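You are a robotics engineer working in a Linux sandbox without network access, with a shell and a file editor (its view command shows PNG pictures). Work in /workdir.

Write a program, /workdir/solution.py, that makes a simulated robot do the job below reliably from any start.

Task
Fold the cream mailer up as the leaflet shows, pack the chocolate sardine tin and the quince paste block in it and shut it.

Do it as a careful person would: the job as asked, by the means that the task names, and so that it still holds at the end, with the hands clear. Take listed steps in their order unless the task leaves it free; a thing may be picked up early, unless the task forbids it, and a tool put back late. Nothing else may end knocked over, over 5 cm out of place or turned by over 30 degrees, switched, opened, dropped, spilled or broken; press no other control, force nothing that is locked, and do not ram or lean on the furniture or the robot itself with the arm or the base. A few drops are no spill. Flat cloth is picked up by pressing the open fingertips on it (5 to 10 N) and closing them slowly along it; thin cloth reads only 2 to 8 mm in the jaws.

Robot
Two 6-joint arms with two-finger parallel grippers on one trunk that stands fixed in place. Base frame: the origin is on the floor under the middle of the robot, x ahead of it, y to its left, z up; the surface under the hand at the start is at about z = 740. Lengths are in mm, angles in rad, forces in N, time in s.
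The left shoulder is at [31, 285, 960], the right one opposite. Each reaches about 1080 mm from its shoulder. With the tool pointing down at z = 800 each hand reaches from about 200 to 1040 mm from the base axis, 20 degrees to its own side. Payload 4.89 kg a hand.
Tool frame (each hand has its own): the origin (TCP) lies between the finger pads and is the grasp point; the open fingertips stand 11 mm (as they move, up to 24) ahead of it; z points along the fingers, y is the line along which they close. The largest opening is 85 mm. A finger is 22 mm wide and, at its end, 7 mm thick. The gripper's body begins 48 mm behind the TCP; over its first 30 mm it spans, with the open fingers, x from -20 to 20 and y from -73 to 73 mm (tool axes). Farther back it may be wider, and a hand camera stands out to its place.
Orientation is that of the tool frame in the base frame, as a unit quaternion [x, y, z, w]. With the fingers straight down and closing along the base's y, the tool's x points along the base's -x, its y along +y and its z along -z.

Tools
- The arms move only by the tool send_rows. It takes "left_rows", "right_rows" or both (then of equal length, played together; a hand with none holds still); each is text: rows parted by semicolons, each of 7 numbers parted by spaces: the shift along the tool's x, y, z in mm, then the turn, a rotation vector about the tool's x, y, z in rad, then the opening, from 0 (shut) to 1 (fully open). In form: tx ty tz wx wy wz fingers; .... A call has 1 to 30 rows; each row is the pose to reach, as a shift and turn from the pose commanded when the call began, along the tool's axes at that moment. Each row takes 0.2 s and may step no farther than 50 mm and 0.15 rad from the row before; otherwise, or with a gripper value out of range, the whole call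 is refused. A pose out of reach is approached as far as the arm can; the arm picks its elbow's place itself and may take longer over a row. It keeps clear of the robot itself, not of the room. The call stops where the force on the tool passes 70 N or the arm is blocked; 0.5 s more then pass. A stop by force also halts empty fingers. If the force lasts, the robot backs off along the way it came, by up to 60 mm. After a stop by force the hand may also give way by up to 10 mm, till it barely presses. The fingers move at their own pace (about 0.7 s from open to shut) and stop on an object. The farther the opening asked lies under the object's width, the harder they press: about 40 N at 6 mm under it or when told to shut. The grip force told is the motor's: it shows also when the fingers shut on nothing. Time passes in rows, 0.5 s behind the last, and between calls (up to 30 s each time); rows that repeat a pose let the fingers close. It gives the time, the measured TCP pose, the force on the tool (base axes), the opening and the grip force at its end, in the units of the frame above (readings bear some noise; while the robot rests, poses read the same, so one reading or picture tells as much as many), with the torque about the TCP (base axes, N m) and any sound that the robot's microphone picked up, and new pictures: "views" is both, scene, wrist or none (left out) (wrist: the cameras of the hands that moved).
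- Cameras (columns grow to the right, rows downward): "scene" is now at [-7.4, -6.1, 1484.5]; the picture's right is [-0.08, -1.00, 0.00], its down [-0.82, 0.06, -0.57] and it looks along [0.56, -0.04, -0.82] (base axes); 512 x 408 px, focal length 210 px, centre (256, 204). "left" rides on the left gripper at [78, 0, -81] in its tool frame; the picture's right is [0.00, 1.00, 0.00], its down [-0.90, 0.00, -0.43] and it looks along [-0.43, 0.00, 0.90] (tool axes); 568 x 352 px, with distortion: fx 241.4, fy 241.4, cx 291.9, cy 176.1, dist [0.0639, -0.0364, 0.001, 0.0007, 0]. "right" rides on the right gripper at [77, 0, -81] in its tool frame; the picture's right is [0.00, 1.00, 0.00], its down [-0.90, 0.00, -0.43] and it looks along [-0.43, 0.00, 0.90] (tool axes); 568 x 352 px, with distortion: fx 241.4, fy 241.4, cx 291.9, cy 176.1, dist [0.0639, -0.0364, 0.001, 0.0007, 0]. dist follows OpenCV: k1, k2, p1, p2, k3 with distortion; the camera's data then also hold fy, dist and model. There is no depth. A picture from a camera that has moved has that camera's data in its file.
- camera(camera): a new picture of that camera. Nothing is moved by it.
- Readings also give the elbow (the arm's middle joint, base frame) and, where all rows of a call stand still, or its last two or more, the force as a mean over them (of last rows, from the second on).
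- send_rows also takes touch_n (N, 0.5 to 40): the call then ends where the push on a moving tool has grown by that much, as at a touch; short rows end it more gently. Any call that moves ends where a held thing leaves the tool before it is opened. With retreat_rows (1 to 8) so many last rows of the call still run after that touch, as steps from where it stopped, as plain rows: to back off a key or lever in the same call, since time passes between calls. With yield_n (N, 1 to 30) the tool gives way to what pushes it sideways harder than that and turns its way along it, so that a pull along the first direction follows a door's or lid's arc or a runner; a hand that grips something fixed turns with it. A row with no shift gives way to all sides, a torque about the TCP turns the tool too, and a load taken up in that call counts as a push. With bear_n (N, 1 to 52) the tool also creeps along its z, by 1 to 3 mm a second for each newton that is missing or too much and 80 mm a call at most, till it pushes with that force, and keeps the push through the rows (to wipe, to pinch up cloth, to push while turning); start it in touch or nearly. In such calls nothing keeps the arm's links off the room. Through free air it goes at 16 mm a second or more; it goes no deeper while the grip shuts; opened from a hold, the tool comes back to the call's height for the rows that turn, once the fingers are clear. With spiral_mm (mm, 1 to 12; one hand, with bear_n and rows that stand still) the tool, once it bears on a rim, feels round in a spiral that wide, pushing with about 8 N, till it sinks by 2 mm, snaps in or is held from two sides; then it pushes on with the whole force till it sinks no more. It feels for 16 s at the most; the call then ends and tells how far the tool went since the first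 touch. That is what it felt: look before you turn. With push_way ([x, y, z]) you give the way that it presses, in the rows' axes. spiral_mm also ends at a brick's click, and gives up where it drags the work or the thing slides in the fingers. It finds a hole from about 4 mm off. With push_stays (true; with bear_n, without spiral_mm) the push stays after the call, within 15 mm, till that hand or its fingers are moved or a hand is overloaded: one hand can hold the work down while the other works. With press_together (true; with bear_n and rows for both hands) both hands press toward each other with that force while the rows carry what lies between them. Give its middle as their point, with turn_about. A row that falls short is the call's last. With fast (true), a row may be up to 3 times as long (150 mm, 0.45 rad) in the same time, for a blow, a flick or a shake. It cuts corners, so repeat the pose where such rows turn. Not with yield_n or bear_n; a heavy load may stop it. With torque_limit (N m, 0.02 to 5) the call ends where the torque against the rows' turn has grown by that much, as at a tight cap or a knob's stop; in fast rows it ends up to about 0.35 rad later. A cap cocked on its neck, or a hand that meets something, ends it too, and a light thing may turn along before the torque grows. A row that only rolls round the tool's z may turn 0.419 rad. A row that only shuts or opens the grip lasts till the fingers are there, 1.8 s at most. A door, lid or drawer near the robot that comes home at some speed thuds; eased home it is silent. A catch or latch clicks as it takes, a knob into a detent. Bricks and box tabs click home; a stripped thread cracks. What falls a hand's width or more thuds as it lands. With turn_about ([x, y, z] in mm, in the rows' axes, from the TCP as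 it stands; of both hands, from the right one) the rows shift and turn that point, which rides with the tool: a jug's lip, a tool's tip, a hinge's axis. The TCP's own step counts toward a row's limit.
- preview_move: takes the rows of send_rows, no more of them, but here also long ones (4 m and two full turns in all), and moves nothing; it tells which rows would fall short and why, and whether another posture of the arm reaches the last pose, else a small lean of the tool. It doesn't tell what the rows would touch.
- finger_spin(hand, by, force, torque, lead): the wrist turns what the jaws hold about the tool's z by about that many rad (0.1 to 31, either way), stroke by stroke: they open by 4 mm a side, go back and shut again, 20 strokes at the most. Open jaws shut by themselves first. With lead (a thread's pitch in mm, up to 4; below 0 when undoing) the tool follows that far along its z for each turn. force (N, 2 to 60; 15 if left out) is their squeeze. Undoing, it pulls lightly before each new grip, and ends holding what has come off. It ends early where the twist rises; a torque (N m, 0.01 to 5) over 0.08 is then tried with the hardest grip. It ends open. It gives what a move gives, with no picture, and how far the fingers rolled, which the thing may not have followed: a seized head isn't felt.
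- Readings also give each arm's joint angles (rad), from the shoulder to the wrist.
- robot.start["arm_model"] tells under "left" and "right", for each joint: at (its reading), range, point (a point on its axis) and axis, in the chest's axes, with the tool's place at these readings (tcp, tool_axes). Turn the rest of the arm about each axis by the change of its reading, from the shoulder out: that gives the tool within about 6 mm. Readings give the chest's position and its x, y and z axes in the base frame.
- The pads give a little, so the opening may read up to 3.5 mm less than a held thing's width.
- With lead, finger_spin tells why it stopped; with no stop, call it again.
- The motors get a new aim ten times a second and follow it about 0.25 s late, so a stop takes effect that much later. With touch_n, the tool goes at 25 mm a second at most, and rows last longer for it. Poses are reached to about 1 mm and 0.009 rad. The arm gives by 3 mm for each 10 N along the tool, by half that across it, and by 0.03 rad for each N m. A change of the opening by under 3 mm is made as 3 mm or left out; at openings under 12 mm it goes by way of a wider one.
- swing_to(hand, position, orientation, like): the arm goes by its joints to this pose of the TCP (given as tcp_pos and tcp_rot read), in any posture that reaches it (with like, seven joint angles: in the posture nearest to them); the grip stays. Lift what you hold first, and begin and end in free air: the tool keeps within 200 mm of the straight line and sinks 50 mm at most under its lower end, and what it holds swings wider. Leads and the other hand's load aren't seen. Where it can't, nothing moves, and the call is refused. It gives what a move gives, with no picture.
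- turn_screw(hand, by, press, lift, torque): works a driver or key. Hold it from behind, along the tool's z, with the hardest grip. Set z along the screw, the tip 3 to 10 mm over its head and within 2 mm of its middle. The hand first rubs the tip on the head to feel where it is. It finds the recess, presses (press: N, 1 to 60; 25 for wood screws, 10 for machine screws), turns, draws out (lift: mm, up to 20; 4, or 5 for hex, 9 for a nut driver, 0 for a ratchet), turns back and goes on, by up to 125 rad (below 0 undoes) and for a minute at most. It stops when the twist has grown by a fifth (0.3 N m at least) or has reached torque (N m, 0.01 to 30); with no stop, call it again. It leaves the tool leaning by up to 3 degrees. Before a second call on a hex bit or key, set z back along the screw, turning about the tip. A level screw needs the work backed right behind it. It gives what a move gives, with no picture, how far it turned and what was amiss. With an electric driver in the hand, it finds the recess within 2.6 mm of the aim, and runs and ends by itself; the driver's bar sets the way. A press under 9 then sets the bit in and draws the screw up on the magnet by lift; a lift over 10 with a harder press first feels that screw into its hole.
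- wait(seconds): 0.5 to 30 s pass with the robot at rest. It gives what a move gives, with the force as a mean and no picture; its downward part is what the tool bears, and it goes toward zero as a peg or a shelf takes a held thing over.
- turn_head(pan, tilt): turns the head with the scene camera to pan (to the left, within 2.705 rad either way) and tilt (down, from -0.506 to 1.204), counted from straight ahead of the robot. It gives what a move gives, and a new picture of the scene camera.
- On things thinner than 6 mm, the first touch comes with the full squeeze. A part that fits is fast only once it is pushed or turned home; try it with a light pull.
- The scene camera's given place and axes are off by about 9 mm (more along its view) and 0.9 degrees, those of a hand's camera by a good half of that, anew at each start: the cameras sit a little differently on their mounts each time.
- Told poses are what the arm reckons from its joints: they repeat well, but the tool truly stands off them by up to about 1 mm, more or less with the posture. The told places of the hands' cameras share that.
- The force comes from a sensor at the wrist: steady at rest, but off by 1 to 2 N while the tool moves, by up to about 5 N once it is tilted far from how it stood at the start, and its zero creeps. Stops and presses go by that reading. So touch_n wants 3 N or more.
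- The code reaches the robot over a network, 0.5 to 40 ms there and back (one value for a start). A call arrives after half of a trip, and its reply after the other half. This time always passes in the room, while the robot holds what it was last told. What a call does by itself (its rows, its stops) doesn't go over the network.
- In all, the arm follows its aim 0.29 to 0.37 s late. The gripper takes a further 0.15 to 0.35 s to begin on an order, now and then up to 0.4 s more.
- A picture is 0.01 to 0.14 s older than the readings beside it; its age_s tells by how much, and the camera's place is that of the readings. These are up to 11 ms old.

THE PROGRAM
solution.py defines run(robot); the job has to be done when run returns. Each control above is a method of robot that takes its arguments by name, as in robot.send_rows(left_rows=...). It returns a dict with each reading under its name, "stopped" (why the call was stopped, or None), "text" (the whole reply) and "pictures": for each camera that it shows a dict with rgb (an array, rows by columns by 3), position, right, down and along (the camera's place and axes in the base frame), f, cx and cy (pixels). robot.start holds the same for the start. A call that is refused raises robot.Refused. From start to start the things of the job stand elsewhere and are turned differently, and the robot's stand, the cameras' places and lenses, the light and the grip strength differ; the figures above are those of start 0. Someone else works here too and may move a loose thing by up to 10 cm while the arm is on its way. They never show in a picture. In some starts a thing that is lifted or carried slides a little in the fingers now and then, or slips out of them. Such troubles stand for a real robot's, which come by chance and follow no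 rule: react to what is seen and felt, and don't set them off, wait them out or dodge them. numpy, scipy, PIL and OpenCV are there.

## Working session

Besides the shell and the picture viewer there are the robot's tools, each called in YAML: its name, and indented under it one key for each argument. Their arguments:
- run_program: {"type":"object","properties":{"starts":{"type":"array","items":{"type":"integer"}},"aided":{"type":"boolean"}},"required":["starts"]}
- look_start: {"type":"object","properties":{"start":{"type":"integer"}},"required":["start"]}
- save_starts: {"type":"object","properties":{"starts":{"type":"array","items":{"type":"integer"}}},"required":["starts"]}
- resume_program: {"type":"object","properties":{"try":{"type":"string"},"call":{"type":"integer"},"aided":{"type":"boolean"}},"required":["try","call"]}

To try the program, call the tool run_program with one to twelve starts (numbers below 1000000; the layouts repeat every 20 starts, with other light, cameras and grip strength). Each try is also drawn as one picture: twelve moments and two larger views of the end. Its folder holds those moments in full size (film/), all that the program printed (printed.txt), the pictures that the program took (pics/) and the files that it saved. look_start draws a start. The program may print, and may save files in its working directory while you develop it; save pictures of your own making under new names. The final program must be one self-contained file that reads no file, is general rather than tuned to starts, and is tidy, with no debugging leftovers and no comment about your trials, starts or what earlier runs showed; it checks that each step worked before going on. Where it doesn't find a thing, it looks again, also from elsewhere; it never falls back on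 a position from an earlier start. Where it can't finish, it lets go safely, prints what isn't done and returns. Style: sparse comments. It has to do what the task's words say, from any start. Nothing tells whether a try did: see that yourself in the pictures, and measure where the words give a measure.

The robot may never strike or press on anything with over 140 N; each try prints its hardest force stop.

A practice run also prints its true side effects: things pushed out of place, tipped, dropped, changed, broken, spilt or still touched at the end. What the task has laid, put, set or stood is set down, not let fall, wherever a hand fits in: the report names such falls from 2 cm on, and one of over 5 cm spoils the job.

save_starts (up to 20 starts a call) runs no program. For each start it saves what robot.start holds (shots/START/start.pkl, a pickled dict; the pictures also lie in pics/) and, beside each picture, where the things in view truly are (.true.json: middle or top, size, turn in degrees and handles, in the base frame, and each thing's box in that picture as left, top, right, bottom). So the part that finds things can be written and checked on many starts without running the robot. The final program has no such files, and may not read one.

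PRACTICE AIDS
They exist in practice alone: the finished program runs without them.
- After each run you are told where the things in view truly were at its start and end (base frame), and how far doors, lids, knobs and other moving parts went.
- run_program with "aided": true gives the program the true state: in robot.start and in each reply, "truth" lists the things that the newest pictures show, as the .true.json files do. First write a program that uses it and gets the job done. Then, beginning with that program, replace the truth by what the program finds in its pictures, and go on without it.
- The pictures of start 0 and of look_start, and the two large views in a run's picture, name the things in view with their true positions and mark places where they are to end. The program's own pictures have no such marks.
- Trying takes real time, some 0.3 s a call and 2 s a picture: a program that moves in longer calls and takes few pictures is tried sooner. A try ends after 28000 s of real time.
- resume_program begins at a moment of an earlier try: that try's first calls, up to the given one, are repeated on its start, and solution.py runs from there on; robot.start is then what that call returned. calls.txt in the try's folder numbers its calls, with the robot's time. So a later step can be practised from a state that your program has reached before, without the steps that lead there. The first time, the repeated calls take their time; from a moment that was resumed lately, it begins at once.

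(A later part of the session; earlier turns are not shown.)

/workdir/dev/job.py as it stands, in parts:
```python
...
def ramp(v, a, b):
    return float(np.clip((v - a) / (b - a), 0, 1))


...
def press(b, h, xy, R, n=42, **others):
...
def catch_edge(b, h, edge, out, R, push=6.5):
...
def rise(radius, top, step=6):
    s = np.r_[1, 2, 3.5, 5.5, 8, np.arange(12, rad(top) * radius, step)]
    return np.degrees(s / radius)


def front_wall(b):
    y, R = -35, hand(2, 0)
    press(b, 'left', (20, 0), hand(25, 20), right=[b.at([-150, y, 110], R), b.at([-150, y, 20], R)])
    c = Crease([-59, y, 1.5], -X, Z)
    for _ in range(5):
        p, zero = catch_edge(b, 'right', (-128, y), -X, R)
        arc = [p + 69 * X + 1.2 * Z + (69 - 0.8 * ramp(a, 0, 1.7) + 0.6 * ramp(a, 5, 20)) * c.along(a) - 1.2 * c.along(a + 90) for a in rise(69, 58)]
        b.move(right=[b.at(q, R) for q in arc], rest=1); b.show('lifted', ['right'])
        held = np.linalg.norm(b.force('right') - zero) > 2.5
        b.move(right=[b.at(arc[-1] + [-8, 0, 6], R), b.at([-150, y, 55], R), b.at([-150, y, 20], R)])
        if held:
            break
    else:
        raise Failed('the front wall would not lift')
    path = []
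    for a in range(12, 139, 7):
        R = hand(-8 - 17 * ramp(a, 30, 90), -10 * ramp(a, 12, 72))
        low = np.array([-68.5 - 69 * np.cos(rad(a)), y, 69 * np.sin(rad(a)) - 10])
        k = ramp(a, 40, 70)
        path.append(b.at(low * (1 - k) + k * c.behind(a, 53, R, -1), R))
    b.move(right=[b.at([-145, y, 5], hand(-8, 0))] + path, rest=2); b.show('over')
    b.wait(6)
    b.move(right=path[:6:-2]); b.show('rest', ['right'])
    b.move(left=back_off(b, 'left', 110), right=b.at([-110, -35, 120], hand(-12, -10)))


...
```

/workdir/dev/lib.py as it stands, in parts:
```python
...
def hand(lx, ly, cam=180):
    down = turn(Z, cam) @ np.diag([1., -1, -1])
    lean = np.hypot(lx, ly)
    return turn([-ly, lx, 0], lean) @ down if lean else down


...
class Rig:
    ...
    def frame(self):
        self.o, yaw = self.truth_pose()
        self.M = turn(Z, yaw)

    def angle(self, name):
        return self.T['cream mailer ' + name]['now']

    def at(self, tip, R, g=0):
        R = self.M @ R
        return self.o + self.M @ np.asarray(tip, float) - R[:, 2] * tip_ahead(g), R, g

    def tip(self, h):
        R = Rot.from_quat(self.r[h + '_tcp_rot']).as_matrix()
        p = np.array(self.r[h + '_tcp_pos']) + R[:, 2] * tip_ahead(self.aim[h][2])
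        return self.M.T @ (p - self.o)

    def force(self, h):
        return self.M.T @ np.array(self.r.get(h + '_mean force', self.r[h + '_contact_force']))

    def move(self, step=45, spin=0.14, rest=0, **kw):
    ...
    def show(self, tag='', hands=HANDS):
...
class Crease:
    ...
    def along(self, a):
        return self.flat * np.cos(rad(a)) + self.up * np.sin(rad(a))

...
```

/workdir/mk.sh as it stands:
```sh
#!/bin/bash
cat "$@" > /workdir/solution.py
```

run_program:
  starts: [12,4]
  aided: true

```text
start 12: the program ran to its end; ended at 101 s after 62 calls; force stops 0; side effects: parcel is still touched; picture: runs/024_start12/film.png
truly, at the start (base frame, mm): cream mailer middle [451.0, 231.0, 741.0], turned -126.0 degrees; chocolate sardine tin middle [509.0, -100.0, 758.0], turned -54.0 degrees; cream mailer inside top [455.0, 229.0, 743.0], turned -126.0 degrees; quince paste block middle [437.0, -161.0, 758.0], turned -47.0 degrees; cream mailer left inner wall middle [572.0, 395.0, 741.0], turned to 0.0 degrees (shut 90.0, open 0.0); cream mailer left wall top middle [550.0, 365.0, 741.0], turned to 0.0 degrees (shut 90.0, open 0.0); cream mailer left outer wall middle [528.0, 334.0, 741.0], turned to -0.0 degrees (shut 90.0, open 0.0); cream mailer left front ear middle [447.0, 380.0, 741.0], turned to -0.0 degrees (shut 90.0, open 0.0); order board middle [473.0, -131.0, 744.0], turned -50.0 degrees; cream mailer left back ear middle [595.0, 270.0, 741.0], turned to 0.0 degrees (shut 90.0, open 0.0); cream mailer front wall middle [377.0, 287.0, 741.0], turned to 0.0 degrees (shut 90.0, open 0.0); cream mailer right lid wing middle [537.0, 34.0, 741.0], turned to 0.0 degrees (shut 90.0, open 0.0); cream mailer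 back wall middle [527.0, 176.0, 741.0], turned to -0.0 degrees (shut 90.0, open 0.0); cream mailer left lid wing middle [665.0, 208.0, 741.0], turned to 0.0 degrees (shut 90.0, open 0.0); cream mailer right back ear middle [456.0, 83.0, 741.0], turned to 0.0 degrees (shut 90.0, open 0.0); cream mailer tuck flap middle [671.0, 69.0, 741.0], turned to -0.0 degrees (shut 90.0, open 0.0)
truly, at the end (base frame, mm): cream mailer middle [453.0, 231.0, 741.0], turned -126.0 degrees; chocolate sardine tin middle [509.0, -100.0, 758.0], turned -54.0 degrees; cream mailer inside top [456.0, 229.0, 743.0], turned -126.0 degrees; quince paste block middle [437.0, -161.0, 758.0], turned -47.0 degrees; cream mailer back wall middle [528.0, 175.0, 741.0], turned to 0.0 degrees (shut 90.0, open 0.0); cream mailer front wall middle [378.0, 286.0, 742.0], turned to 0.0 degrees (shut 90.0, open 0.0); cream mailer right front ear middle [309.0, 192.0, 742.0], turned to 0.0 degrees (shut 90.0, open 0.0); cream mailer left outer wall middle [529.0, 334.0, 741.0], turned to 0.0 degrees (shut 90.0, open 0.0); cream mailer left back ear middle [596.0, 270.0, 741.0], turned to 0.0 degrees (shut 90.0, open 0.0); cream mailer right back ear middle [458.0, 83.0, 741.0], turned to 0.0 degrees (shut 90.0, open 0.0); cream mailer right outer wall middle [377.0, 128.0, 741.0], turned to 0.0 degrees (shut 90.0, open 0.0); cream mailer lid middle [602.0, 121.0, 741.0], turned to -0.0 degrees (shut 90.0, open 0.0); cream mailer left wall top middle [551.0, 364.0, 742.0], turned to -0.0 degrees (shut 90.0, open 0.0); cream mailer left front ear middle [447.0, 379.0, 742.0], turned to 0.0 degrees (shut 90.0, open 0.0); cream mailer right wall top middle [354.0, 97.0, 742.0], turned to -0.0 degrees (shut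 90.0, open 0.0); cream mailer left lid wing middle [666.0, 208.0, 741.0], turned to 0.0 degrees (shut 90.0, open 0.0)
truly, parts that move: cream mailer left inner wall turns from 90 (shut) to 0 (open) degrees: 0 at the start, 0 to 0 on the way, 0 at the end; cream mailer left wall top turns from 90 (shut) to 0 (open) degrees: 0 at the start, 0 to 0 on the way, -0 at the end; cream mailer left outer wall turns from 90 (shut) to 0 (open) degrees: -0 at the start, -0 to -0 on the way, 0 at the end; cream mailer left front ear turns from 90 (shut) to 0 (open) degrees: -0 at the start, -0 to -0 on the way, 0 at the end; cream mailer left back ear turns from 90 (shut) to 0 (open) degrees: 0 at the start, 0 to 0 on the way, 0 at the end; cream mailer front wall turns from 90 (shut) to 0 (open) degrees: 0 at the start, 0 to 0.4 on the way, 0 at the end; cream mailer right lid wing turns from 90 (shut) to 0 (open) degrees: 0 at the start, 0 to 0 on the way, 0 at the end; cream mailer back wall turns from 90 (shut) to 0 (open) degrees: -0 at the start, -0 to -0 on the way, 0 at the end
floor 0.2 1.7/-0 0.8/0 0.2/0 0.2/0 0.5/0 0.4/3 0.4/7
#13 23s lifted R[-108.3 -35.0 57.0] F[-0.2 -0.9 -0.2] M[0.1 0.1 -0.1] t0 
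floor 0.4 1.0/0 0.5/-0 -0.1/0 0.4/0 0.0/1 0.3/5 0.0/5 0.4/8
#25 42s lifted R[-107.4 -34.8 57.3] F[0.3 0.3 -1.2] M[0.4 0.3 0.0] t0 
floor 0.3 0.9/0 0.2/0 0.6/-0 0.2/0 0.3/3 0.3/4 0.3/6
#36 60s lifted R[-108.1 -35.4 56.7] F[-0.5 -0.2 -0.8] M[0.7 0.5 -0.1] t0 
floor 0.4 0.4/0 0.8/-1 0.2/0 0.5/-0 -0.2/-0 -0.1/4 0.1/4 0.6/8
#48 78s lifted R[-107.2 -35.0 57.3] F[-0.5 -0.5 0.3] M[0.7 0.5 -0.1] t0 
floor 0.3 1.3/-0 0.2/-1 0.6/-1 0.1/-0 0.1/-0 0.5/-1 0.1/3 0.1/4 0.3/8
#61 99s lifted R[-106.4 -34.8 56.9] F[-0.0 -0.3 -0.4] M[0.9 0.6 -0.1] t0 
failed the front wall would not lift
real 245.41036462783813

start 4: the program ran to its end; ended at 99 s after 64 calls; force stops 0; side effects: parcel is still touched; picture: runs/024_start4/film.png
truly, at the start (base frame, mm): cream mailer middle [367.0, 135.0, 741.0], turned -96.0 degrees; chocolate sardine tin middle [404.0, -269.0, 758.0], turned -128.0 degrees; cream mailer inside top [371.0, 135.0, 743.0], turned -96.0 degrees; quince paste block middle [326.0, -217.0, 758.0], turned -121.0 degrees; cream mailer left lid wing middle [562.0, 224.0, 741.0], turned to 0.0 degrees (shut 90.0, open 0.0); cream mailer left back ear middle [470.0, 242.0, 741.0], turned to 0.0 degrees (shut 90.0, open 0.0); cream mailer lid middle [551.0, 117.0, 741.0], turned to -0.0 degrees (shut 90.0, open 0.0); cream mailer back wall middle [460.0, 126.0, 741.0], turned to -0.0 degrees (shut 90.0, open 0.0); cream mailer left outer wall middle [379.0, 262.0, 741.0], turned to -0.0 degrees (shut 90.0, open 0.0); cream mailer tuck flap middle [639.0, 109.0, 741.0], turned to -0.0 degrees (shut 90.0, open 0.0); cream mailer left wall top middle [383.0, 300.0, 741.0], turned to 0.0 degrees (shut 90.0, open 0.0); cream mailer left inner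 wall middle [386.0, 337.0, 741.0], turned to 0.0 degrees (shut 90.0, open 0.0); cream mailer right lid wing middle [541.0, 10.0, 741.0], turned to 0.0 degrees (shut 90.0, open 0.0); cream mailer right back ear middle [447.0, 10.0, 741.0], turned to 0.0 degrees (shut 90.0, open 0.0); leaflet middle [802.0, 117.0, 873.0], turned -90.0 degrees; cream mailer left front ear middle [286.0, 260.0, 741.0], turned to -0.0 degrees (shut 90.0, open 0.0)
truly, at the end (base frame, mm): cream mailer middle [368.0, 135.0, 741.0], turned -95.0 degrees; chocolate sardine tin middle [404.0, -269.0, 758.0], turned -128.0 degrees; cream mailer inside top [372.0, 134.0, 743.0], turned -95.0 degrees; quince paste block middle [326.0, -217.0, 758.0], turned -121.0 degrees; cream mailer back wall middle [462.0, 126.0, 742.0], turned to 0.0 degrees (shut 90.0, open 0.0); cream mailer front wall middle [275.0, 144.0, 742.0], turned to 0.1 degrees (shut 90.0, open 0.0); cream mailer right front ear middle [266.0, 28.0, 742.0], turned to -0.0 degrees (shut 90.0, open 0.0); cream mailer left outer wall middle [380.0, 262.0, 742.0], turned to 0.0 degrees (shut 90.0, open 0.0); cream mailer left back ear middle [471.0, 242.0, 742.0], turned to 0.0 degrees (shut 90.0, open 0.0); cream mailer right back ear middle [449.0, 10.0, 742.0], turned to 0.0 degrees (shut 90.0, open 0.0); cream mailer right outer wall middle [356.0, 7.0, 742.0], turned to 0.0 degrees (shut 90.0, open 0.0); cream mailer lid middle [553.0, 117.0, 742.0], turned to -0.0 degrees (shut 90.0, open 0.0); cream mailer left wall top middle [384.0, 300.0, 742.0], turned to -0.0 degrees (shut 90.0, open 0.0); cream mailer left front ear middle [287.0, 259.0, 742.0], turned to 0.0 degrees (shut 90.0, open 0.0); cream mailer right wall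 top middle [353.0, -30.0, 742.0], turned to -0.0 degrees (shut 90.0, open 0.0); cream mailer left lid wing middle [563.0, 225.0, 742.0], turned to 0.0 degrees (shut 90.0, open 0.0)
truly, parts that move: cream mailer left lid wing turns from 90 (shut) to 0 (open) degrees: 0 at the start, 0 to 0 on the way, 0 at the end; cream mailer left back ear turns from 90 (shut) to 0 (open) degrees: 0 at the start, 0 to 0 on the way, 0 at the end; cream mailer lid turns from 90 (shut) to 0 (open) degrees: -0 at the start, -0 to -0 on the way, -0 at the end; cream mailer back wall turns from 90 (shut) to 0 (open) degrees: -0 at the start, -0 to -0 on the way, 0 at the end; cream mailer left outer wall turns from 90 (shut) to 0 (open) degrees: -0 at the start, -0 to -0 on the way, 0 at the end; cream mailer tuck flap turns from 90 (shut) to 0 (open) degrees: -0 at the start, -0 to -0 on the way, -0 at the end; cream mailer left wall top turns from 90 (shut) to 0 (open) degrees: 0 at the start, 0 to 0 on the way, -0 at the end; cream mailer left inner wall turns from 90 (shut) to 0 (open) degrees: 0 at the start, 0 to 0 on the way, 0 at the end
floor -0.7 1.5/0 0.8/0 1.2/2 1.0/3 1.1/3 1.1/5 1.1/5 1.1/8
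#14 24s lifted R[-108.5 -35.0 54.0] F[-0.3 -0.5 -0.6] M[0.0 -0.1 0.1] t0 
floor 0.4 0.9/0 0.7/1 0.0/1 0.3/0 0.5/1 0.1/3 0.1/5 0.2/8
#26 43s lifted R[-106.9 -34.8 56.6] F[0.2 -0.1 -0.2] M[0.7 -0.3 0.6] t0 
floor 0.5 1.1/0 0.5/-0 0.0/0 0.4/0 0.0/1 0.2/3 0.2/5 0.2/8
#38 61s lifted R[-107.2 -35.0 57.2] F[-0.2 -0.0 -0.5] M[1.1 -0.2 0.4] t0 
floor 0.4 1.0/0 0.1/0 0.5/0 0.6/0 0.1/1 0.0/1 0.0/5 0.0/5 0.0/8
#51 80s lifted R[-106.6 -35.0 57.4] F[-0.2 -0.1 -0.2] M[1.1 -0.2 0.4] t0 
floor 0.4 0.7/-0 1.1/0 0.0/0 0.5/0 0.3/1 0.0/2 0.3/3 0.3/8
#63 98s lifted R[-106.4 -34.8 57.0] F[0.1 -0.4 0.0] M[1.3 -0.2 0.4] t0 
failed the front wall would not lift
real 213.69510674476624
```

```bash
cd /workdir && cat > dev/e8.py <<'EOF'


def run(robot):
    b = Rig(robot); b.frame()
    y, R = -35, hand(2, 0)
    press(b, 'left', (20, 0), hand(25, 20), right=[b.at([-150, y, 110], R), b.at([-150, y, 20], R)])
    c = Crease([-59, y, 1.5], -X, Z)
    for top, split in ((11, 0), (16, 0), (21, 0), (40, 1)):
        p, zero = catch_edge(b, 'right', (-128, y), -X, R)
        arc = [p + 69 * X + 1.2 * Z + (69 - 0.8 * ramp(a, 0, 1.7) + 0.6 * ramp(a, 5, 20)) * c.along(a) - 1.2 * c.along(a + 90) for a in rise(69, top, 3 if split else 6)]
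        def rep():
            a = b.angle('front wall'); F = b.force('right') - zero; t = b.tip('right') + 11 * X - 0.38 * Z - c.point
            return ' | a%.1f r%.1f n%.1f N%.1f T%.1f' % (a, t @ c.along(a), t @ c.along(a + 90), F @ c.along(a), -F @ c.along(a + 90))
        s = rep()
        for part in ([arc[:3]] + [[q] for q in arc[3:]] if split else [arc]):
            b.move(right=[b.at(q, R) for q in part]); s += rep()
        print(top, s)
        b.move(right=[b.at(arc[-1] + [-8, 0, 0], R), b.at([-150, y, 20], R)])
        if b.angle('front wall') > 6: break
EOF
./mk.sh dev/lib.py dev/job.py dev/e8.py
```

```text
(no output)
```

run_program:
  starts: [12]
  aided: true

```text
start 12: the program ran to its end; ended at 85 s after 64 calls; force stops 0; side effects: parcel is still touched; picture: runs/025_start12/film.png
truly, at the start (base frame, mm): cream mailer middle [451.0, 231.0, 741.0], turned -126.0 degrees; chocolate sardine tin middle [509.0, -100.0, 758.0], turned -54.0 degrees; cream mailer inside top [455.0, 229.0, 743.0], turned -126.0 degrees; quince paste block middle [437.0, -161.0, 758.0], turned -47.0 degrees; cream mailer left inner wall middle [572.0, 395.0, 741.0], turned to 0.0 degrees (shut 90.0, open 0.0); cream mailer left wall top middle [550.0, 365.0, 741.0], turned to 0.0 degrees (shut 90.0, open 0.0); cream mailer left outer wall middle [528.0, 334.0, 741.0], turned to -0.0 degrees (shut 90.0, open 0.0); cream mailer left front ear middle [447.0, 380.0, 741.0], turned to -0.0 degrees (shut 90.0, open 0.0); order board middle [473.0, -131.0, 744.0], turned -50.0 degrees; cream mailer left back ear middle [595.0, 270.0, 741.0], turned to 0.0 degrees (shut 90.0, open 0.0); cream mailer front wall middle [377.0, 287.0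, 741.0], turned to 0.0 degrees (shut 90.0, open 0.0); cream mailer right lid wing middle [537.0, 34.0, 741.0], turned to 0.0 degrees (shut 90.0, open 0.0); cream mailer back wall middle [527.0, 176.0, 741.0], turned to -0.0 degrees (shut 90.0, open 0.0); cream mailer left lid wing middle [665.0, 208.0, 741.0], turned to 0.0 degrees (shut 90.0, open 0.0); cream mailer right back ear middle [456.0, 83.0, 741.0], turned to 0.0 degrees (shut 90.0, open 0.0); cream mailer tuck flap middle [671.0, 69.0, 741.0], turned to -0.0 degrees (shut 90.0, open 0.0)
truly, at the end (base frame, mm): cream mailer middle [453.0, 231.0, 741.0], turned -126.0 degrees; chocolate sardine tin middle [509.0, -100.0, 758.0], turned -54.0 degrees; cream mailer inside top [456.0, 229.0, 743.0], turned -126.0 degrees; quince paste block middle [437.0, -161.0, 758.0], turned -47.0 degrees; cream mailer back wall middle [528.0, 175.0, 742.0], turned to 0.0 degrees (shut 90.0, open 0.0); cream mailer front wall middle [377.0, 286.0, 742.0], turned to 0.0 degrees (shut 90.0, open 0.0); cream mailer right front ear middle [309.0, 192.0, 742.0], turned to -0.0 degrees (shut 90.0, open 0.0); cream mailer left outer wall middle [528.0, 334.0, 741.0], turned to 0.0 degrees (shut 90.0, open 0.0); cream mailer left back ear middle [596.0, 270.0, 742.0], turned to 0.0 degrees (shut 90.0, open 0.0); cream mailer right back ear middle [458.0, 83.0, 742.0], turned to 0.0 degrees (shut 90.0, open 0.0); cream mailer right outer wall middle [377.0, 128.0, 742.0], turned to 0.0 degrees (shut 90.0, open 0.0); cream mailer lid middle [602.0, 121.0, 742.0], turned to -0.0 degrees (shut 90.0, open 0.0); cream mailer left wall top middle [551.0, 364.0, 742.0], turned to -0.0 degrees (shut 90.0, open 0.0); cream mailer left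 front ear middle [447.0, 379.0, 742.0], turned to -0.0 degrees (shut 90.0, open 0.0); cream mailer right wall top middle [354.0, 97.0, 742.0], turned to -0.0 degrees (shut 90.0, open 0.0); cream mailer left lid wing middle [666.0, 208.0, 742.0], turned to -0.0 degrees (shut 90.0, open 0.0)
truly, parts that move: cream mailer left inner wall turns from 90 (shut) to 0 (open) degrees: 0 at the start, 0 to 0 on the way, 0 at the end; cream mailer left wall top turns from 90 (shut) to 0 (open) degrees: 0 at the start, 0 to 0 on the way, -0 at the end; cream mailer left outer wall turns from 90 (shut) to 0 (open) degrees: -0 at the start, -0 to -0 on the way, 0 at the end; cream mailer left front ear turns from 90 (shut) to 0 (open) degrees: -0 at the start, -0 to -0 on the way, -0 at the end; cream mailer left back ear turns from 90 (shut) to 0 (open) degrees: 0 at the start, 0 to 0 on the way, 0 at the end; cream mailer front wall turns from 90 (shut) to 0 (open) degrees: 0 at the start, 0 to 14.5 on the way, 0 at the end; cream mailer right lid wing turns from 90 (shut) to 0 (open) degrees: 0 at the start, 0 to 0 on the way, 0 at the end; cream mailer back wall turns from 90 (shut) to 0 (open) degrees: -0 at the start, -0 to -0 on the way, 0 at the end
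floor 0.2 1.2/-0 0.7/-0 0.1/1 0.4/1 0.4/3 0.4/6
11  | a-0.0 r69.0 n-1.3 N5.9 T-1.1 | a7.5 r68.7 n-0.4 N7.2 T2.1
floor 0.5 0.6/-0 0.2/1 0.6/-0 0.3/0 -0.2/0 -0.1/5 -0.1/4 0.2/8
16  | a0.4 r68.8 n-1.7 N8.2 T0.5 | a14.5 r68.1 n-1.5 N7.9 T4.9
floor 0.3 1.2/0 0.3/-0 0.2/1 0.2/1 0.0/1 0.1/3 0.0/5 0.2/8
21  | a0.1 r68.5 n-1.5 N7.9 T-0.0 | a0.0 r61.7 n21.8 N-0.0 T0.1
floor 0.1 0.9/0 0.2/-0 0.4/1 0.3/1 0.3/0 0.3/1 0.4/5 0.4/7
40  | a0.0 r68.1 n-1.4 N6.8 T-1.3 | a1.5 r68.0 n-1.5 N8.3 T1.1 | a2.9 r68.2 n-1.4 N8.2 T1.1 | a4.9 r67.9 n-1.5 N7.6 T1.6 | a8.1 r67.9 n-1.5 N7.3 T2.6 | a10.4 r67.6 n-1.3 N7.0 T3.2 | a0.0 r63.3 n15.4 N-0.3 T0.5 | a0.0 r62.3 n17.7 N-0.3 T-0.2 | a0.0 r61.9 n20.5 N-0.5 T0.3 | a0.0 r60.6 n24.1 N-0.4 T0.5 | a0.0 r59.5 n26.5 N0.0 T0.2 | a0.0 r58.4 n29.3 N-0.1 T-0.2 | a0.0 r56.8 n31.5 N-0.3 T0.5 | a0.0 r55.3 n34.3 N-0.6 T0.2 | a0.0 r54.1 n36.8 N-0.6 T0.3 | a0.0 r52.1 n39.1 N0.0 T0.7 | a0.0 r50.2 n41.5 N-0.4 T-0.4
```

```bash
cd /workdir
python3 - <<'EOF'
s=open('dev/job.py').read()
a=s.index("        arc = [p + 69 * X + 1.2"); e=s.index("        held = np.linalg")
s=s[:a]+"""        arc = lambda a, inward: p + 69 * X + 1.2 * Z + (69 - inward) * c.along(a) - 1.2 * c.along(a + 90)
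        b.move(right=[b.at(arc(a, ramp(a, 0, 2)), R) for a in (1, 2, 3.5, 5)])
        inward = 1
        for a in (7, 9):
            f = (b.force('right') - zero) @ c.along(a - 2)
            inward += np.clip((12 - f) / 4, 0, 1.2)
            print('  N%.1f in%.1f' % (f, inward))
            b.move(right=b.at(arc(a, inward), R))
        inward += np.clip((12 - (b.force('right') - zero) @ c.along(9)) / 4, 0, 1)
        b.move(right=[b.at(arc(a, inward), R) for a in np.r_[11, 14:60:5]], rest=1); b.show('lifted', ['right'])
"""+s[e:]
s=s.replace("b.at(arc[-1] + [-8, 0, 6], R), b.at([-150, y, 55], R)","b.at(arc(58, -10), R), b.at([-150, y, 55], R)")
open('dev/job.py','w').write(s)
EOF
./mk.sh dev/lib.py dev/job.py
```

```text
(no output)
```

run_program:
  starts: [12,4]
  aided: true

```text
start 12: the program ran to its end; ended at 173 s after 98 calls; force stops 0; side effects: none; picture: runs/026_start12/film.png
truly, at the start (base frame, mm): cream mailer middle [451.0, 231.0, 741.0], turned -126.0 degrees; chocolate sardine tin middle [509.0, -100.0, 758.0], turned -54.0 degrees; cream mailer inside top [455.0, 229.0, 743.0], turned -126.0 degrees; quince paste block middle [437.0, -161.0, 758.0], turned -47.0 degrees; cream mailer left inner wall middle [572.0, 395.0, 741.0], turned to 0.0 degrees (shut 90.0, open 0.0); cream mailer left wall top middle [550.0, 365.0, 741.0], turned to 0.0 degrees (shut 90.0, open 0.0); cream mailer left outer wall middle [528.0, 334.0, 741.0], turned to -0.0 degrees (shut 90.0, open 0.0); cream mailer left front ear middle [447.0, 380.0, 741.0], turned to -0.0 degrees (shut 90.0, open 0.0); order board middle [473.0, -131.0, 744.0], turned -50.0 degrees; cream mailer left back ear middle [595.0, 270.0, 741.0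], turned to 0.0 degrees (shut 90.0, open 0.0); cream mailer front wall middle [377.0, 287.0, 741.0], turned to 0.0 degrees (shut 90.0, open 0.0); cream mailer right lid wing middle [537.0, 34.0, 741.0], turned to 0.0 degrees (shut 90.0, open 0.0); cream mailer back wall middle [527.0, 176.0, 741.0], turned to -0.0 degrees (shut 90.0, open 0.0); cream mailer left lid wing middle [665.0, 208.0, 741.0], turned to 0.0 degrees (shut 90.0, open 0.0); cream mailer right back ear middle [456.0, 83.0, 741.0], turned to 0.0 degrees (shut 90.0, open 0.0); cream mailer tuck flap middle [671.0, 69.0, 741.0], turned to -0.0 degrees (shut 90.0, open 0.0)
truly, at the end (base frame, mm): cream mailer middle [452.0, 231.0, 745.0], turned -126.0 degrees; chocolate sardine tin middle [509.0, -100.0, 758.0], turned -54.0 degrees; cream mailer inside top [456.0, 229.0, 746.0], turned -126.0 degrees; quince paste block middle [437.0, -161.0, 758.0], turned -47.0 degrees; cream mailer front wall middle [401.0, 268.0, 783.0], turned to 79.1 degrees (shut 90.0, open 0.0); cream mailer lid middle [602.0, 122.0, 745.0], turned to 3.9 degrees (shut 90.0, open 0.0); cream mailer right front ear middle [332.0, 175.0, 782.0], turned to -1.3 degrees (shut 90.0, open 0.0); cream mailer back wall middle [528.0, 176.0, 742.0], turned to 3.4 degrees (shut 90.0, open 0.0); cream mailer left lid wing middle [665.0, 209.0, 746.0], turned to 0.9 degrees (shut 90.0, open 0.0); cream mailer right outer wall middle [377.0, 128.0, 745.0], turned to 0.0 degrees (shut 90.0, open 0.0); cream mailer tuck flap middle [673.0, 70.0, 751.0], turned to -0.0 degrees (shut 90.0, open 0.0); cream mailer left front ear middle [469.0, 363.0, 782.0], turned to -1.3 degrees (shut 90.0, open 0.0); cream mailer left back ear middle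 [595.0, 271.0, 742.0], turned to 0.0 degrees (shut 90.0, open 0.0); cream mailer right lid wing middle [538.0, 35.0, 745.0], turned to -0.0 degrees (shut 90.0, open 0.0); cream mailer right wall top middle [354.0, 97.0, 745.0], turned to -0.0 degrees (shut 90.0, open 0.0); cream mailer left outer wall middle [528.0, 334.0, 745.0], turned to 0.0 degrees (shut 90.0, open 0.0)
truly, parts that move: cream mailer left inner wall turns from 90 (shut) to 0 (open) degrees: 0 at the start, 0 to 0 on the way, -0 at the end; cream mailer left wall top turns from 90 (shut) to 0 (open) degrees: 0 at the start, 0 to 0 on the way, -0 at the end; cream mailer left outer wall turns from 90 (shut) to 0 (open) degrees: -0 at the start, -0 to -0 on the way, 0 at the end; cream mailer left front ear turns from 90 (shut) to 0 (open) degrees: -0 at the start, -2.2 to -0 on the way, -1.3 at the end; cream mailer left back ear turns from 90 (shut) to 0 (open) degrees: 0 at the start, 0 to 0 on the way, 0 at the end; cream mailer front wall turns from 90 (shut) to 0 (open) degrees: 0 at the start, 0 to 135.5 on the way, 79.1 at the end; cream mailer right lid wing turns from 90 (shut) to 0 (open) degrees: 0 at the start, 0 to 0 on the way, -0 at the end; cream mailer back wall turns from 90 (shut) to 0 (open) degrees: -0 at the start, -0 to 18 on the way, 3.4 at the end
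2 57.1] F[-0.1 -0.7 -0.5] M[0.6 0.4 0.1] t0 
floor 0.2 0.7/1 0.3/0 0.8/0 0.4/0 0.1/1 0.2/4 0.1/6
  N8.2 in2.0
  N8.1 in2.9
#30 46s lifted R[-102.2 -34.5 56.9] F[-0.3 -0.7 -0.4] M[0.7 0.5 -0.1] t0 
floor 0.2 1.8/0 0.8/0 0.5/0 0.3/1 0.3/2 0.4/3 0.4/6
  N8.3 in1.9
  N9.9 in2.4
#44 66s lifted R[-102.4 -34.7 57.6] F[-0.4 -0.5 -1.2] M[1.2 0.6 0.2] t0 
floor 0.2 1.1/0 0.4/0 0.8/0 0.3/1 -0.0/0 0.3/1 0.4/5 0.4/4 0.4/6
  N8.0 in2.0
  N11.3 in2.2
#60 89s lifted R[-104.1 -34.9 58.6] F[-5.5 1.1 2.5] M[1.5 0.6 0.3] t0 fw=60
#62 96s over L[21.7 0.6 7.2] F[-3.8 -3.1 44.2] R[-24.0 -35.2 41.7] F[-4.6 -1.0 2.9] M[1.5 0.6 0.3] t0 fw=135 lfe=-2 rfe=-2
#64 104s rest R[-90.2 -35.1 46.7] F[-1.4 0.1 0.5] M[1.5 0.6 0.3] t0 fw=79 lfe=-1 rfe=-1
#68 114s hold L[247.9 105.4 30.6] F[0.1 0.7 0.9] R[-5.6 -4.5 5.9] F[1.2 -11.9 37.2] M[0.0 0.0 0.0] t0 fw=79 lfe=-1 rfe=-1
floor 0.2 0.6/0 0.0/0 0.5/0 0.1/1 0.8/2 2.2/2 2.3/3
floor 0.2 0.6/0 0.2/-0 0.0/-0 0.0/-0 0.5/1 0.4/3 0.4/6
#85 140s up L[212.6 101.0 80.7] F[7.1 2.0 1.1] M[-0.1 0.2 0.1] t0 bw=18 fw=79 lfe=-1 l=17 rfe=-1
#86 142s up L[157.6 99.5 138.6] F[0.6 -0.2 -0.6] M[-0.1 0.2 0.1] t0 bw=3 fw=79 lfe=-1 lwing=1 l=4 rfe=-1
#87 144s up L[70.2 98.6 167.4] F[0.3 -0.3 -0.1] M[-0.2 0.3 0.2] t0 bw=3 fw=79 lfe=-1 l=4 rfe=-1
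#88 146s up L[2.0 96.9 155.0] F[1.0 -0.2 -0.2] M[-0.1 0.4 0.1] t0 bw=3 fw=79 lfe=-1 l=4 rfe=-1
#90 152s back L[115.8 98.3 159.2] F[-0.1 0.6 0.2] M[-0.1 0.4 0.1] t0 bw=3 fw=79 lfe=-1 lwing=1 rfe=-1
#91 154s free L[220.0 99.5 170.2] F[-0.0 -0.5 1.4] M[-0.1 0.4 0.1] t0 bw=3 fw=79 lfe=-1 lwing=1 rfe=-1
#92 157s down L[121.8 15.0 22.2] F[-0.1 -0.8 0.9] M[-0.2 0.6 0.1] t0 bw=3 fw=79 lfe=-1 lwing=1 l=4 rfe=-1
#93 158s mid L[79.3 15.0 50.6] F[0.5 -1.6 0.9] M[-0.2 0.6 0.1] t0 bw=3 fw=79 lfe=-1 lwing=1 l=4 rfe=-1
#94 160s mid L[45.3 15.1 53.0] F[0.2 -1.6 0.7] R[-5.8 -3.7 6.2] F[-0.8 -9.1 37.2] M[-0.2 0.6 0.1] t0 bw=3 fw=79 lfe=-1 lwing=1 l=4 rfe=-1
#95 162s over L[22.6 15.1 40.0] F[0.1 -0.5 1.2] R[-5.8 -3.7 6.2] F[-0.7 -9.2 37.1] M[-0.2 0.6 0.1] t0 bw=3 fw=79 lfe=-1 lwing=1 l=4
#97 171s rest L[96.0 15.0 39.4] F[0.1 -0.9 0.7] R[-5.7 -3.6 6.2] F[-1.1 -8.6 37.0] M[-0.3 0.8 0.0] t0 bw=3 fw=79 lfe=-1 lwing=1 l=4 rfe=-1
  #98 left hand out of reach, approached as far as the arm can: row 2 (row 2: the arm would meet the other arm; short by 12.0 mm and 0.0 rad)
  #98 right hand out of reach, approached as far as the arm can: row 2 (row 2: the arm would meet the other arm; short by 25.0 mm and 0.0 rad)
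failed out of reach
real 330.8962016105652

start 4: the program ran to its end; ended at 126 s after 66 calls; force stops 0; side effects: none; picture: runs/026_start4/film.png
truly, at the start (base frame, mm): cream mailer middle [367.0, 135.0, 741.0], turned -96.0 degrees; chocolate sardine tin middle [404.0, -269.0, 758.0], turned -128.0 degrees; cream mailer inside top [371.0, 135.0, 743.0], turned -96.0 degrees; quince paste block middle [326.0, -217.0, 758.0], turned -121.0 degrees; cream mailer left lid wing middle [562.0, 224.0, 741.0], turned to 0.0 degrees (shut 90.0, open 0.0); cream mailer left back ear middle [470.0, 242.0, 741.0], turned to 0.0 degrees (shut 90.0, open 0.0); cream mailer lid middle [551.0, 117.0, 741.0], turned to -0.0 degrees (shut 90.0, open 0.0); cream mailer back wall middle [460.0, 126.0, 741.0], turned to -0.0 degrees (shut 90.0, open 0.0); cream mailer left outer wall middle [379.0, 262.0, 741.0], turned to -0.0 degrees (shut 90.0, open 0.0); cream mailer tuck flap middle [639.0, 109.0, 741.0], turned to -0.0 degrees (shut 90.0, open 0.0); cream mailer left wall top middle [383.0, 300.0, 741.0], turned to 0.0 degrees (shut 90.0, open 0.0); cream mailer left inner wall middle [386.0, 337.0, 741.0], turned to 0.0 degrees (shut 90.0, open 0.0); cream mailer right lid wing middle [541.0, 10.0, 741.0], turned to 0.0 degrees (shut 90.0, open 0.0); cream mailer right back ear middle [447.0, 10.0, 741.0], turned to 0.0 degrees (shut 90.0, open 0.0); leaflet middle [802.0, 117.0, 873.0], turned -90.0 degrees; cream mailer left front ear middle [286.0, 260.0, 741.0], turned to -0.0 degrees (shut 90.0, open 0.0)
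truly, at the end (base frame, mm): cream mailer middle [370.0, 135.0, 743.0], turned -95.0 degrees; chocolate sardine tin middle [404.0, -269.0, 758.0], turned -128.0 degrees; cream mailer inside top [374.0, 135.0, 744.0], turned -95.0 degrees; quince paste block middle [326.0, -217.0, 758.0], turned -121.0 degrees; cream mailer front wall middle [305.0, 140.0, 778.0], turned to 78.6 degrees (shut 90.0, open 0.0); cream mailer right front ear middle [295.0, 24.0, 776.0], turned to -1.0 degrees (shut 90.0, open 0.0); cream mailer right outer wall middle [360.0, 7.0, 743.0], turned to 0.0 degrees (shut 90.0, open 0.0); cream mailer left front ear middle [314.0, 256.0, 776.0], turned to -1.0 degrees (shut 90.0, open 0.0); cream mailer right wall top middle [357.0, -30.0, 743.0], turned to -0.0 degrees (shut 90.0, open 0.0); cream mailer back wall middle [463.0, 128.0, 742.0], turned to 1.1 degrees (shut 90.0, open 0.0); cream mailer right back ear middle [452.0, 12.0, 742.0], turned to 0.0 degrees (shut 90.0, open 0.0); cream mailer left outer wall middle [380.0, 263.0, 743.0], turned to 0.0 degrees (shut 90.0, open 0.0); cream mailer right inner wall middle [354.0, -67.0, 743.0], turned to -0.0 degrees (shut 90.0, open 0.0); cream mailer left inner wall middle [386.0, 338.0, 743.0], turned to -0.0 degrees (shut 90.0, open 0.0); cream mailer left wall top middle [383.0, 300.0, 743.0], turned to 0.0 degrees (shut 90.0, open 0.0); cream mailer left back ear middle [471.0, 244.0, 742.0], turned to 0.0 degrees (shut 90.0, open 0.0)
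truly, parts that move: cream mailer left lid wing turns from 90 (shut) to 0 (open) degrees: 0 at the start, -0.1 to 1 on the way, 1 at the end; cream mailer left back ear turns from 90 (shut) to 0 (open) degrees: 0 at the start, 0 to 0 on the way, 0 at the end; cream mailer lid turns from 90 (shut) to 0 (open) degrees: -0 at the start, -0 to 20.8 on the way, 4.5 at the end; cream mailer back wall turns from 90 (shut) to 0 (open) degrees: -0 at the start, -0 to 15.7 on the way, 1.1 at the end; cream mailer left outer wall turns from 90 (shut) to 0 (open) degrees: -0 at the start, -0 to -0 on the way, 0 at the end; cream mailer tuck flap turns from 90 (shut) to 0 (open) degrees: -0 at the start, -0 to -0 on the way, 0 at the end; cream mailer left wall top turns from 90 (shut) to 0 (open) degrees: 0 at the start, 0 to 0 on the way, 0 at the end; cream mailer left inner wall turns from 90 (shut) to 0 (open) degrees: 0 at the start, 0 to 0 on the way, -0 at the end
floor -0.8 1.8/0 1.0/-0 1.3/2 1.4/3 1.2/3 1.2/5 1.1/5 1.1/5 1.1/6
  N9.3 in1.7
  N8.3 in2.6
#18 28s lifted R[-102.6 -34.8 53.9] F[0.0 -0.2 0.1] M[2.3 -0.1 1.1] t0 
floor 0.4 1.1/0 0.4/-0 0.5/-0 0.0/-0 0.5/-0 0.2/1 0.1/-0 0.0/3 -0.1/4 0.0/7
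  N9.1 in1.7
  N12.2 in1.7
#35 51s lifted R[-101.9 -34.9 60.3] F[-8.4 -2.0 7.0] M[3.1 -0.6 1.6] t0 fw=60
#37 58s over L[22.7 0.4 7.2] F[-2.6 0.7 41.5] R[-23.3 -34.7 41.3] F[-3.9 0.4 1.8] M[3.1 -0.6 1.6] t0 fw=135 lfe=-1 rfe=-1
#39 66s rest R[-89.7 -34.6 46.8] F[-0.9 0.5 0.0] M[3.1 -0.6 1.6] t0 fw=79 lfe=-1 rfe=-1
#43 75s hold L[247.6 105.2 30.0] F[-0.5 -0.1 0.6] R[-5.2 -4.9 6.4] F[-3.3 -8.1 38.6] M[-0.0 0.2 -0.1] t0 fw=79 lfe=-1 rfe=-1
floor -0.0 0.9/0 -0.0/-0 0.6/-0 0.2/-0 0.6/3 0.3/4 0.3/6
#53 91s up L[212.6 100.4 79.8] F[6.0 2.0 1.0] M[-0.0 0.2 -0.1] t0 bw=16 fw=79 lfe=-1 l=21 rfe=-1
#54 93s up L[157.3 99.4 137.7] F[0.7 -0.0 0.0] M[-0.0 0.2 -0.1] t0 bw=1 fw=79 lfe=-1 lwing=1 l=4 rfe=-1
#55 96s up L[70.6 98.0 166.6] F[0.7 -0.0 0.3] M[-0.0 0.2 -0.1] t0 bw=1 fw=79 lfe=-1 l=4 rfe=-1
#56 98s up L[2.5 97.9 154.8] F[0.5 -0.2 0.0] M[-0.0 0.2 -0.1] t0 bw=1 fw=79 lfe=-1 l=4 rfe=-1
#58 103s back L[116.3 98.5 158.5] F[0.3 0.1 -0.1] M[-0.0 0.2 -0.1] t0 bw=1 fw=79 lfe=-1 lwing=1 rfe=-1
#59 105s free L[219.8 99.6 170.2] F[0.8 -0.7 -0.1] M[-0.0 0.2 -0.1] t0 bw=1 fw=79 lfe=-1 lwing=1 rfe=-1
#60 108s down L[121.5 14.7 22.0] F[1.3 -0.8 0.5] M[-0.0 0.2 -0.1] t0 bw=1 fw=79 lfe=-1 lwing=1 l=4 rfe=-1
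#61 110s mid L[78.9 14.9 50.8] F[1.1 -0.8 -0.2] M[-0.0 0.2 -0.1] t0 bw=1 fw=79 lfe=-1 lwing=1 l=4 rfe=-1
#62 112s mid L[45.0 14.6 53.5] F[1.3 -1.1 0.1] R[-5.1 -4.5 6.4] F[-3.7 -8.7 41.1] M[-0.0 0.2 -0.1] t0 bw=1 fw=79 lfe=-1 lwing=1 l=4 rfe=-1
#63 114s over L[22.4 15.1 40.3] F[1.0 -0.9 0.4] R[-5.1 -4.4 6.4] F[-3.3 -8.2 40.8] M[-0.0 0.4 0.0] t0 bw=1 fw=79 lfe=-1 lwing=1 l=4
#65 122s rest L[96.0 15.0 39.4] F[0.4 -0.5 0.1] R[-4.9 -4.2 6.4] F[-3.7 -7.7 40.6] M[-0.0 0.4 0.0] t0 bw=1 fw=79 lfe=-1 lwing=1 l=4 rfe=-1
#66 126s off L[-30.1 209.3 189.7] F[0.3 -0.1 0.2] R[-45.7 -31.4 98.4] F[-1.0 0.1 0.7] M[-1.9 -1.0 -0.1] t1 bw=1 fw=79 lfe=-1 rfe=-1
real 214.3976891040802
```

```bash
cd /workdir
cat > dev/chain.py <<'EOF'
import numpy as np
from scipy.optimize import minimize
rad=np.radians
def sim(L,W,mass,path,th0=None,k=0.023,ty=14,comp=0.3):
    "L link lengths, W crease widths, mass [(link,r,grams)]; path: contact points relative to first hinge"
    L=np.array(L,float); W=np.array(W)/180; top=np.zeros(len(L)) if th0 is None else np.array(th0,float); th=np.maximum(0,.56*(top-ty)); out=[]
    def pts(t):
        a=rad(np.cumsum(t)); d=np.c_[np.cos(a),np.sin(a)]; return np.vstack([[0,0],np.cumsum(L[:,None]*d,0)]),d
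    for p in path:
        T=np.maximum(top,ty); rest=.56*(T-ty); kk=k*ty/(T-rest)
        def E(t):
            P,d=pts(t); e=np.minimum(t,T)-rest
            return (W*(kk*e*e/2+k*ty*np.maximum(t-T,0))).sum()*rad(1)*1000+sum(m*.00981*(P[i][1]+r*d[i][1]) for i,r,m in mass)+((P[-1]-p)**2).sum()/comp/2+1e2*(np.minimum(P[:,1],0)**2).sum()
        th=minimize(E,th+.05,method='BFGS',options=dict(gtol=1e-5)).x; top=np.maximum(top,th)
        P,d=pts(th); F=(p-P[-1])/comp; u=d[-1]
        out.append((th.copy(),-F@u,F@[-u[1],u[0]]))
    return out,np.maximum(0,.56*(top-ty))
if __name__=='__main__':
    M=[(0,59,25),(1,35,8.5),(2,57,12.3),(2,145,4.1)]
    for S,top in((8,45),(12,48),(16,50),(22,52)):
      for err in(-1,0,1):
        A=np.arange(1,top+.1,1.); path=[(288-1.5-err-S*np.clip((a-4)/(top-4),0,1)**1.5)*np.array([np.cos(rad(a)),np.sin(rad(a))]) for a in A]
        o,rest=sim([118,69,101],[180,180,165],M,path)
        print(S,top,err,' '.join('%.0f:%.1f/%.2f'%(a,n,t/n) for a,(th,n,t) in list(zip(A,o))[3::6]),'end',o[-1][0].round(),'rest',rest.round())
EOF
python3 dev/chain.py
```

```text
8 45 -1 4:1.3/0.36 10:1.3/0.63 16:1.4/0.83 22:1.3/1.16 28:2.6/0.71 34:3.7/0.58 40:4.0/0.58 end [30. 19. 10.] rest [9. 3. 0.]
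8 45 0 4:4.4/0.13 10:3.8/0.26 16:3.4/0.42 22:2.8/0.62 28:3.4/0.61 34:4.2/0.55 40:3.5/0.65 end [29. 21. 10.] rest [8. 4. 0.]
8 45 1 4:7.3/0.10 10:6.0/0.20 16:5.0/0.33 22:4.1/0.49 28:4.0/0.57 34:3.7/0.62 40:3.1/0.71 end [28. 23. 10.] rest [8. 5. 0.]
12 48 -1 4:1.3/0.36 10:1.7/0.49 16:2.3/0.55 22:2.6/0.67 28:3.5/0.59 34:3.9/0.60 40:3.0/0.73 46:2.5/0.86 end [29. 26. 10.] rest [8. 7. 0.]
12 48 0 4:4.4/0.13 10:4.2/0.25 16:4.1/0.36 22:3.8/0.50 28:4.1/0.56 34:3.4/0.67 40:2.8/0.79 46:2.3/0.92 end [28. 28. 10.] rest [8. 8. 0.]
12 48 1 4:7.3/0.10 10:6.3/0.20 16:5.6/0.31 22:4.9/0.44 28:3.8/0.61 34:3.1/0.73 40:2.6/0.85 46:2.2/0.98 end [27. 29. 10.] rest [7. 9. 0.]
16 50 -1 4:1.3/0.36 10:2.1/0.41 16:3.1/0.44 22:3.6/0.53 28:4.2/0.56 34:3.2/0.71 40:2.5/0.86 46:2.1/1.02 end [27. 32. 10.] rest [ 7. 10.  0.]
16 50 0 4:4.4/0.13 10:4.5/0.23 16:4.8/0.34 22:4.7/0.45 28:3.7/0.62 34:2.9/0.77 40:2.4/0.92 46:2.0/1.08 end [27. 33. 10.] rest [ 7. 11.  0.]
16 50 1 4:7.3/0.10 10:6.6/0.20 16:6.1/0.30 22:5.6/0.42 28:3.7/0.62 34:2.7/0.83 40:2.2/0.98 46:1.8/1.14 end [26. 35. 10.] rest [ 7. 12.  0.]
22 52 -1 4:1.3/0.36 10:2.7/0.34 16:4.2/0.36 22:4.8/0.44 28:3.7/0.63 34:2.6/0.86 40:2.0/1.05 46:1.6/1.27 52:1.3/1.53 end [25. 39. 10.] rest [ 6. 14.  0.]
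22 52 0 4:4.4/0.13 10:5.0/0.22 16:5.6/0.31 22:5.7/0.41 28:3.8/0.61 34:2.4/0.92 40:1.9/1.11 46:1.6/1.34 52:1.3/1.61 end [24. 41. 10.] rest [ 6. 15.  0.]
22 52 1 4:7.3/0.10 10:7.0/0.20 16:6.8/0.29 22:6.4/0.40 28:4.0/0.59 34:2.2/0.97 40:1.8/1.18 46:1.5/1.41 52:1.2/1.69 end [24. 42. 10.] rest [ 5. 15.  0.]
```

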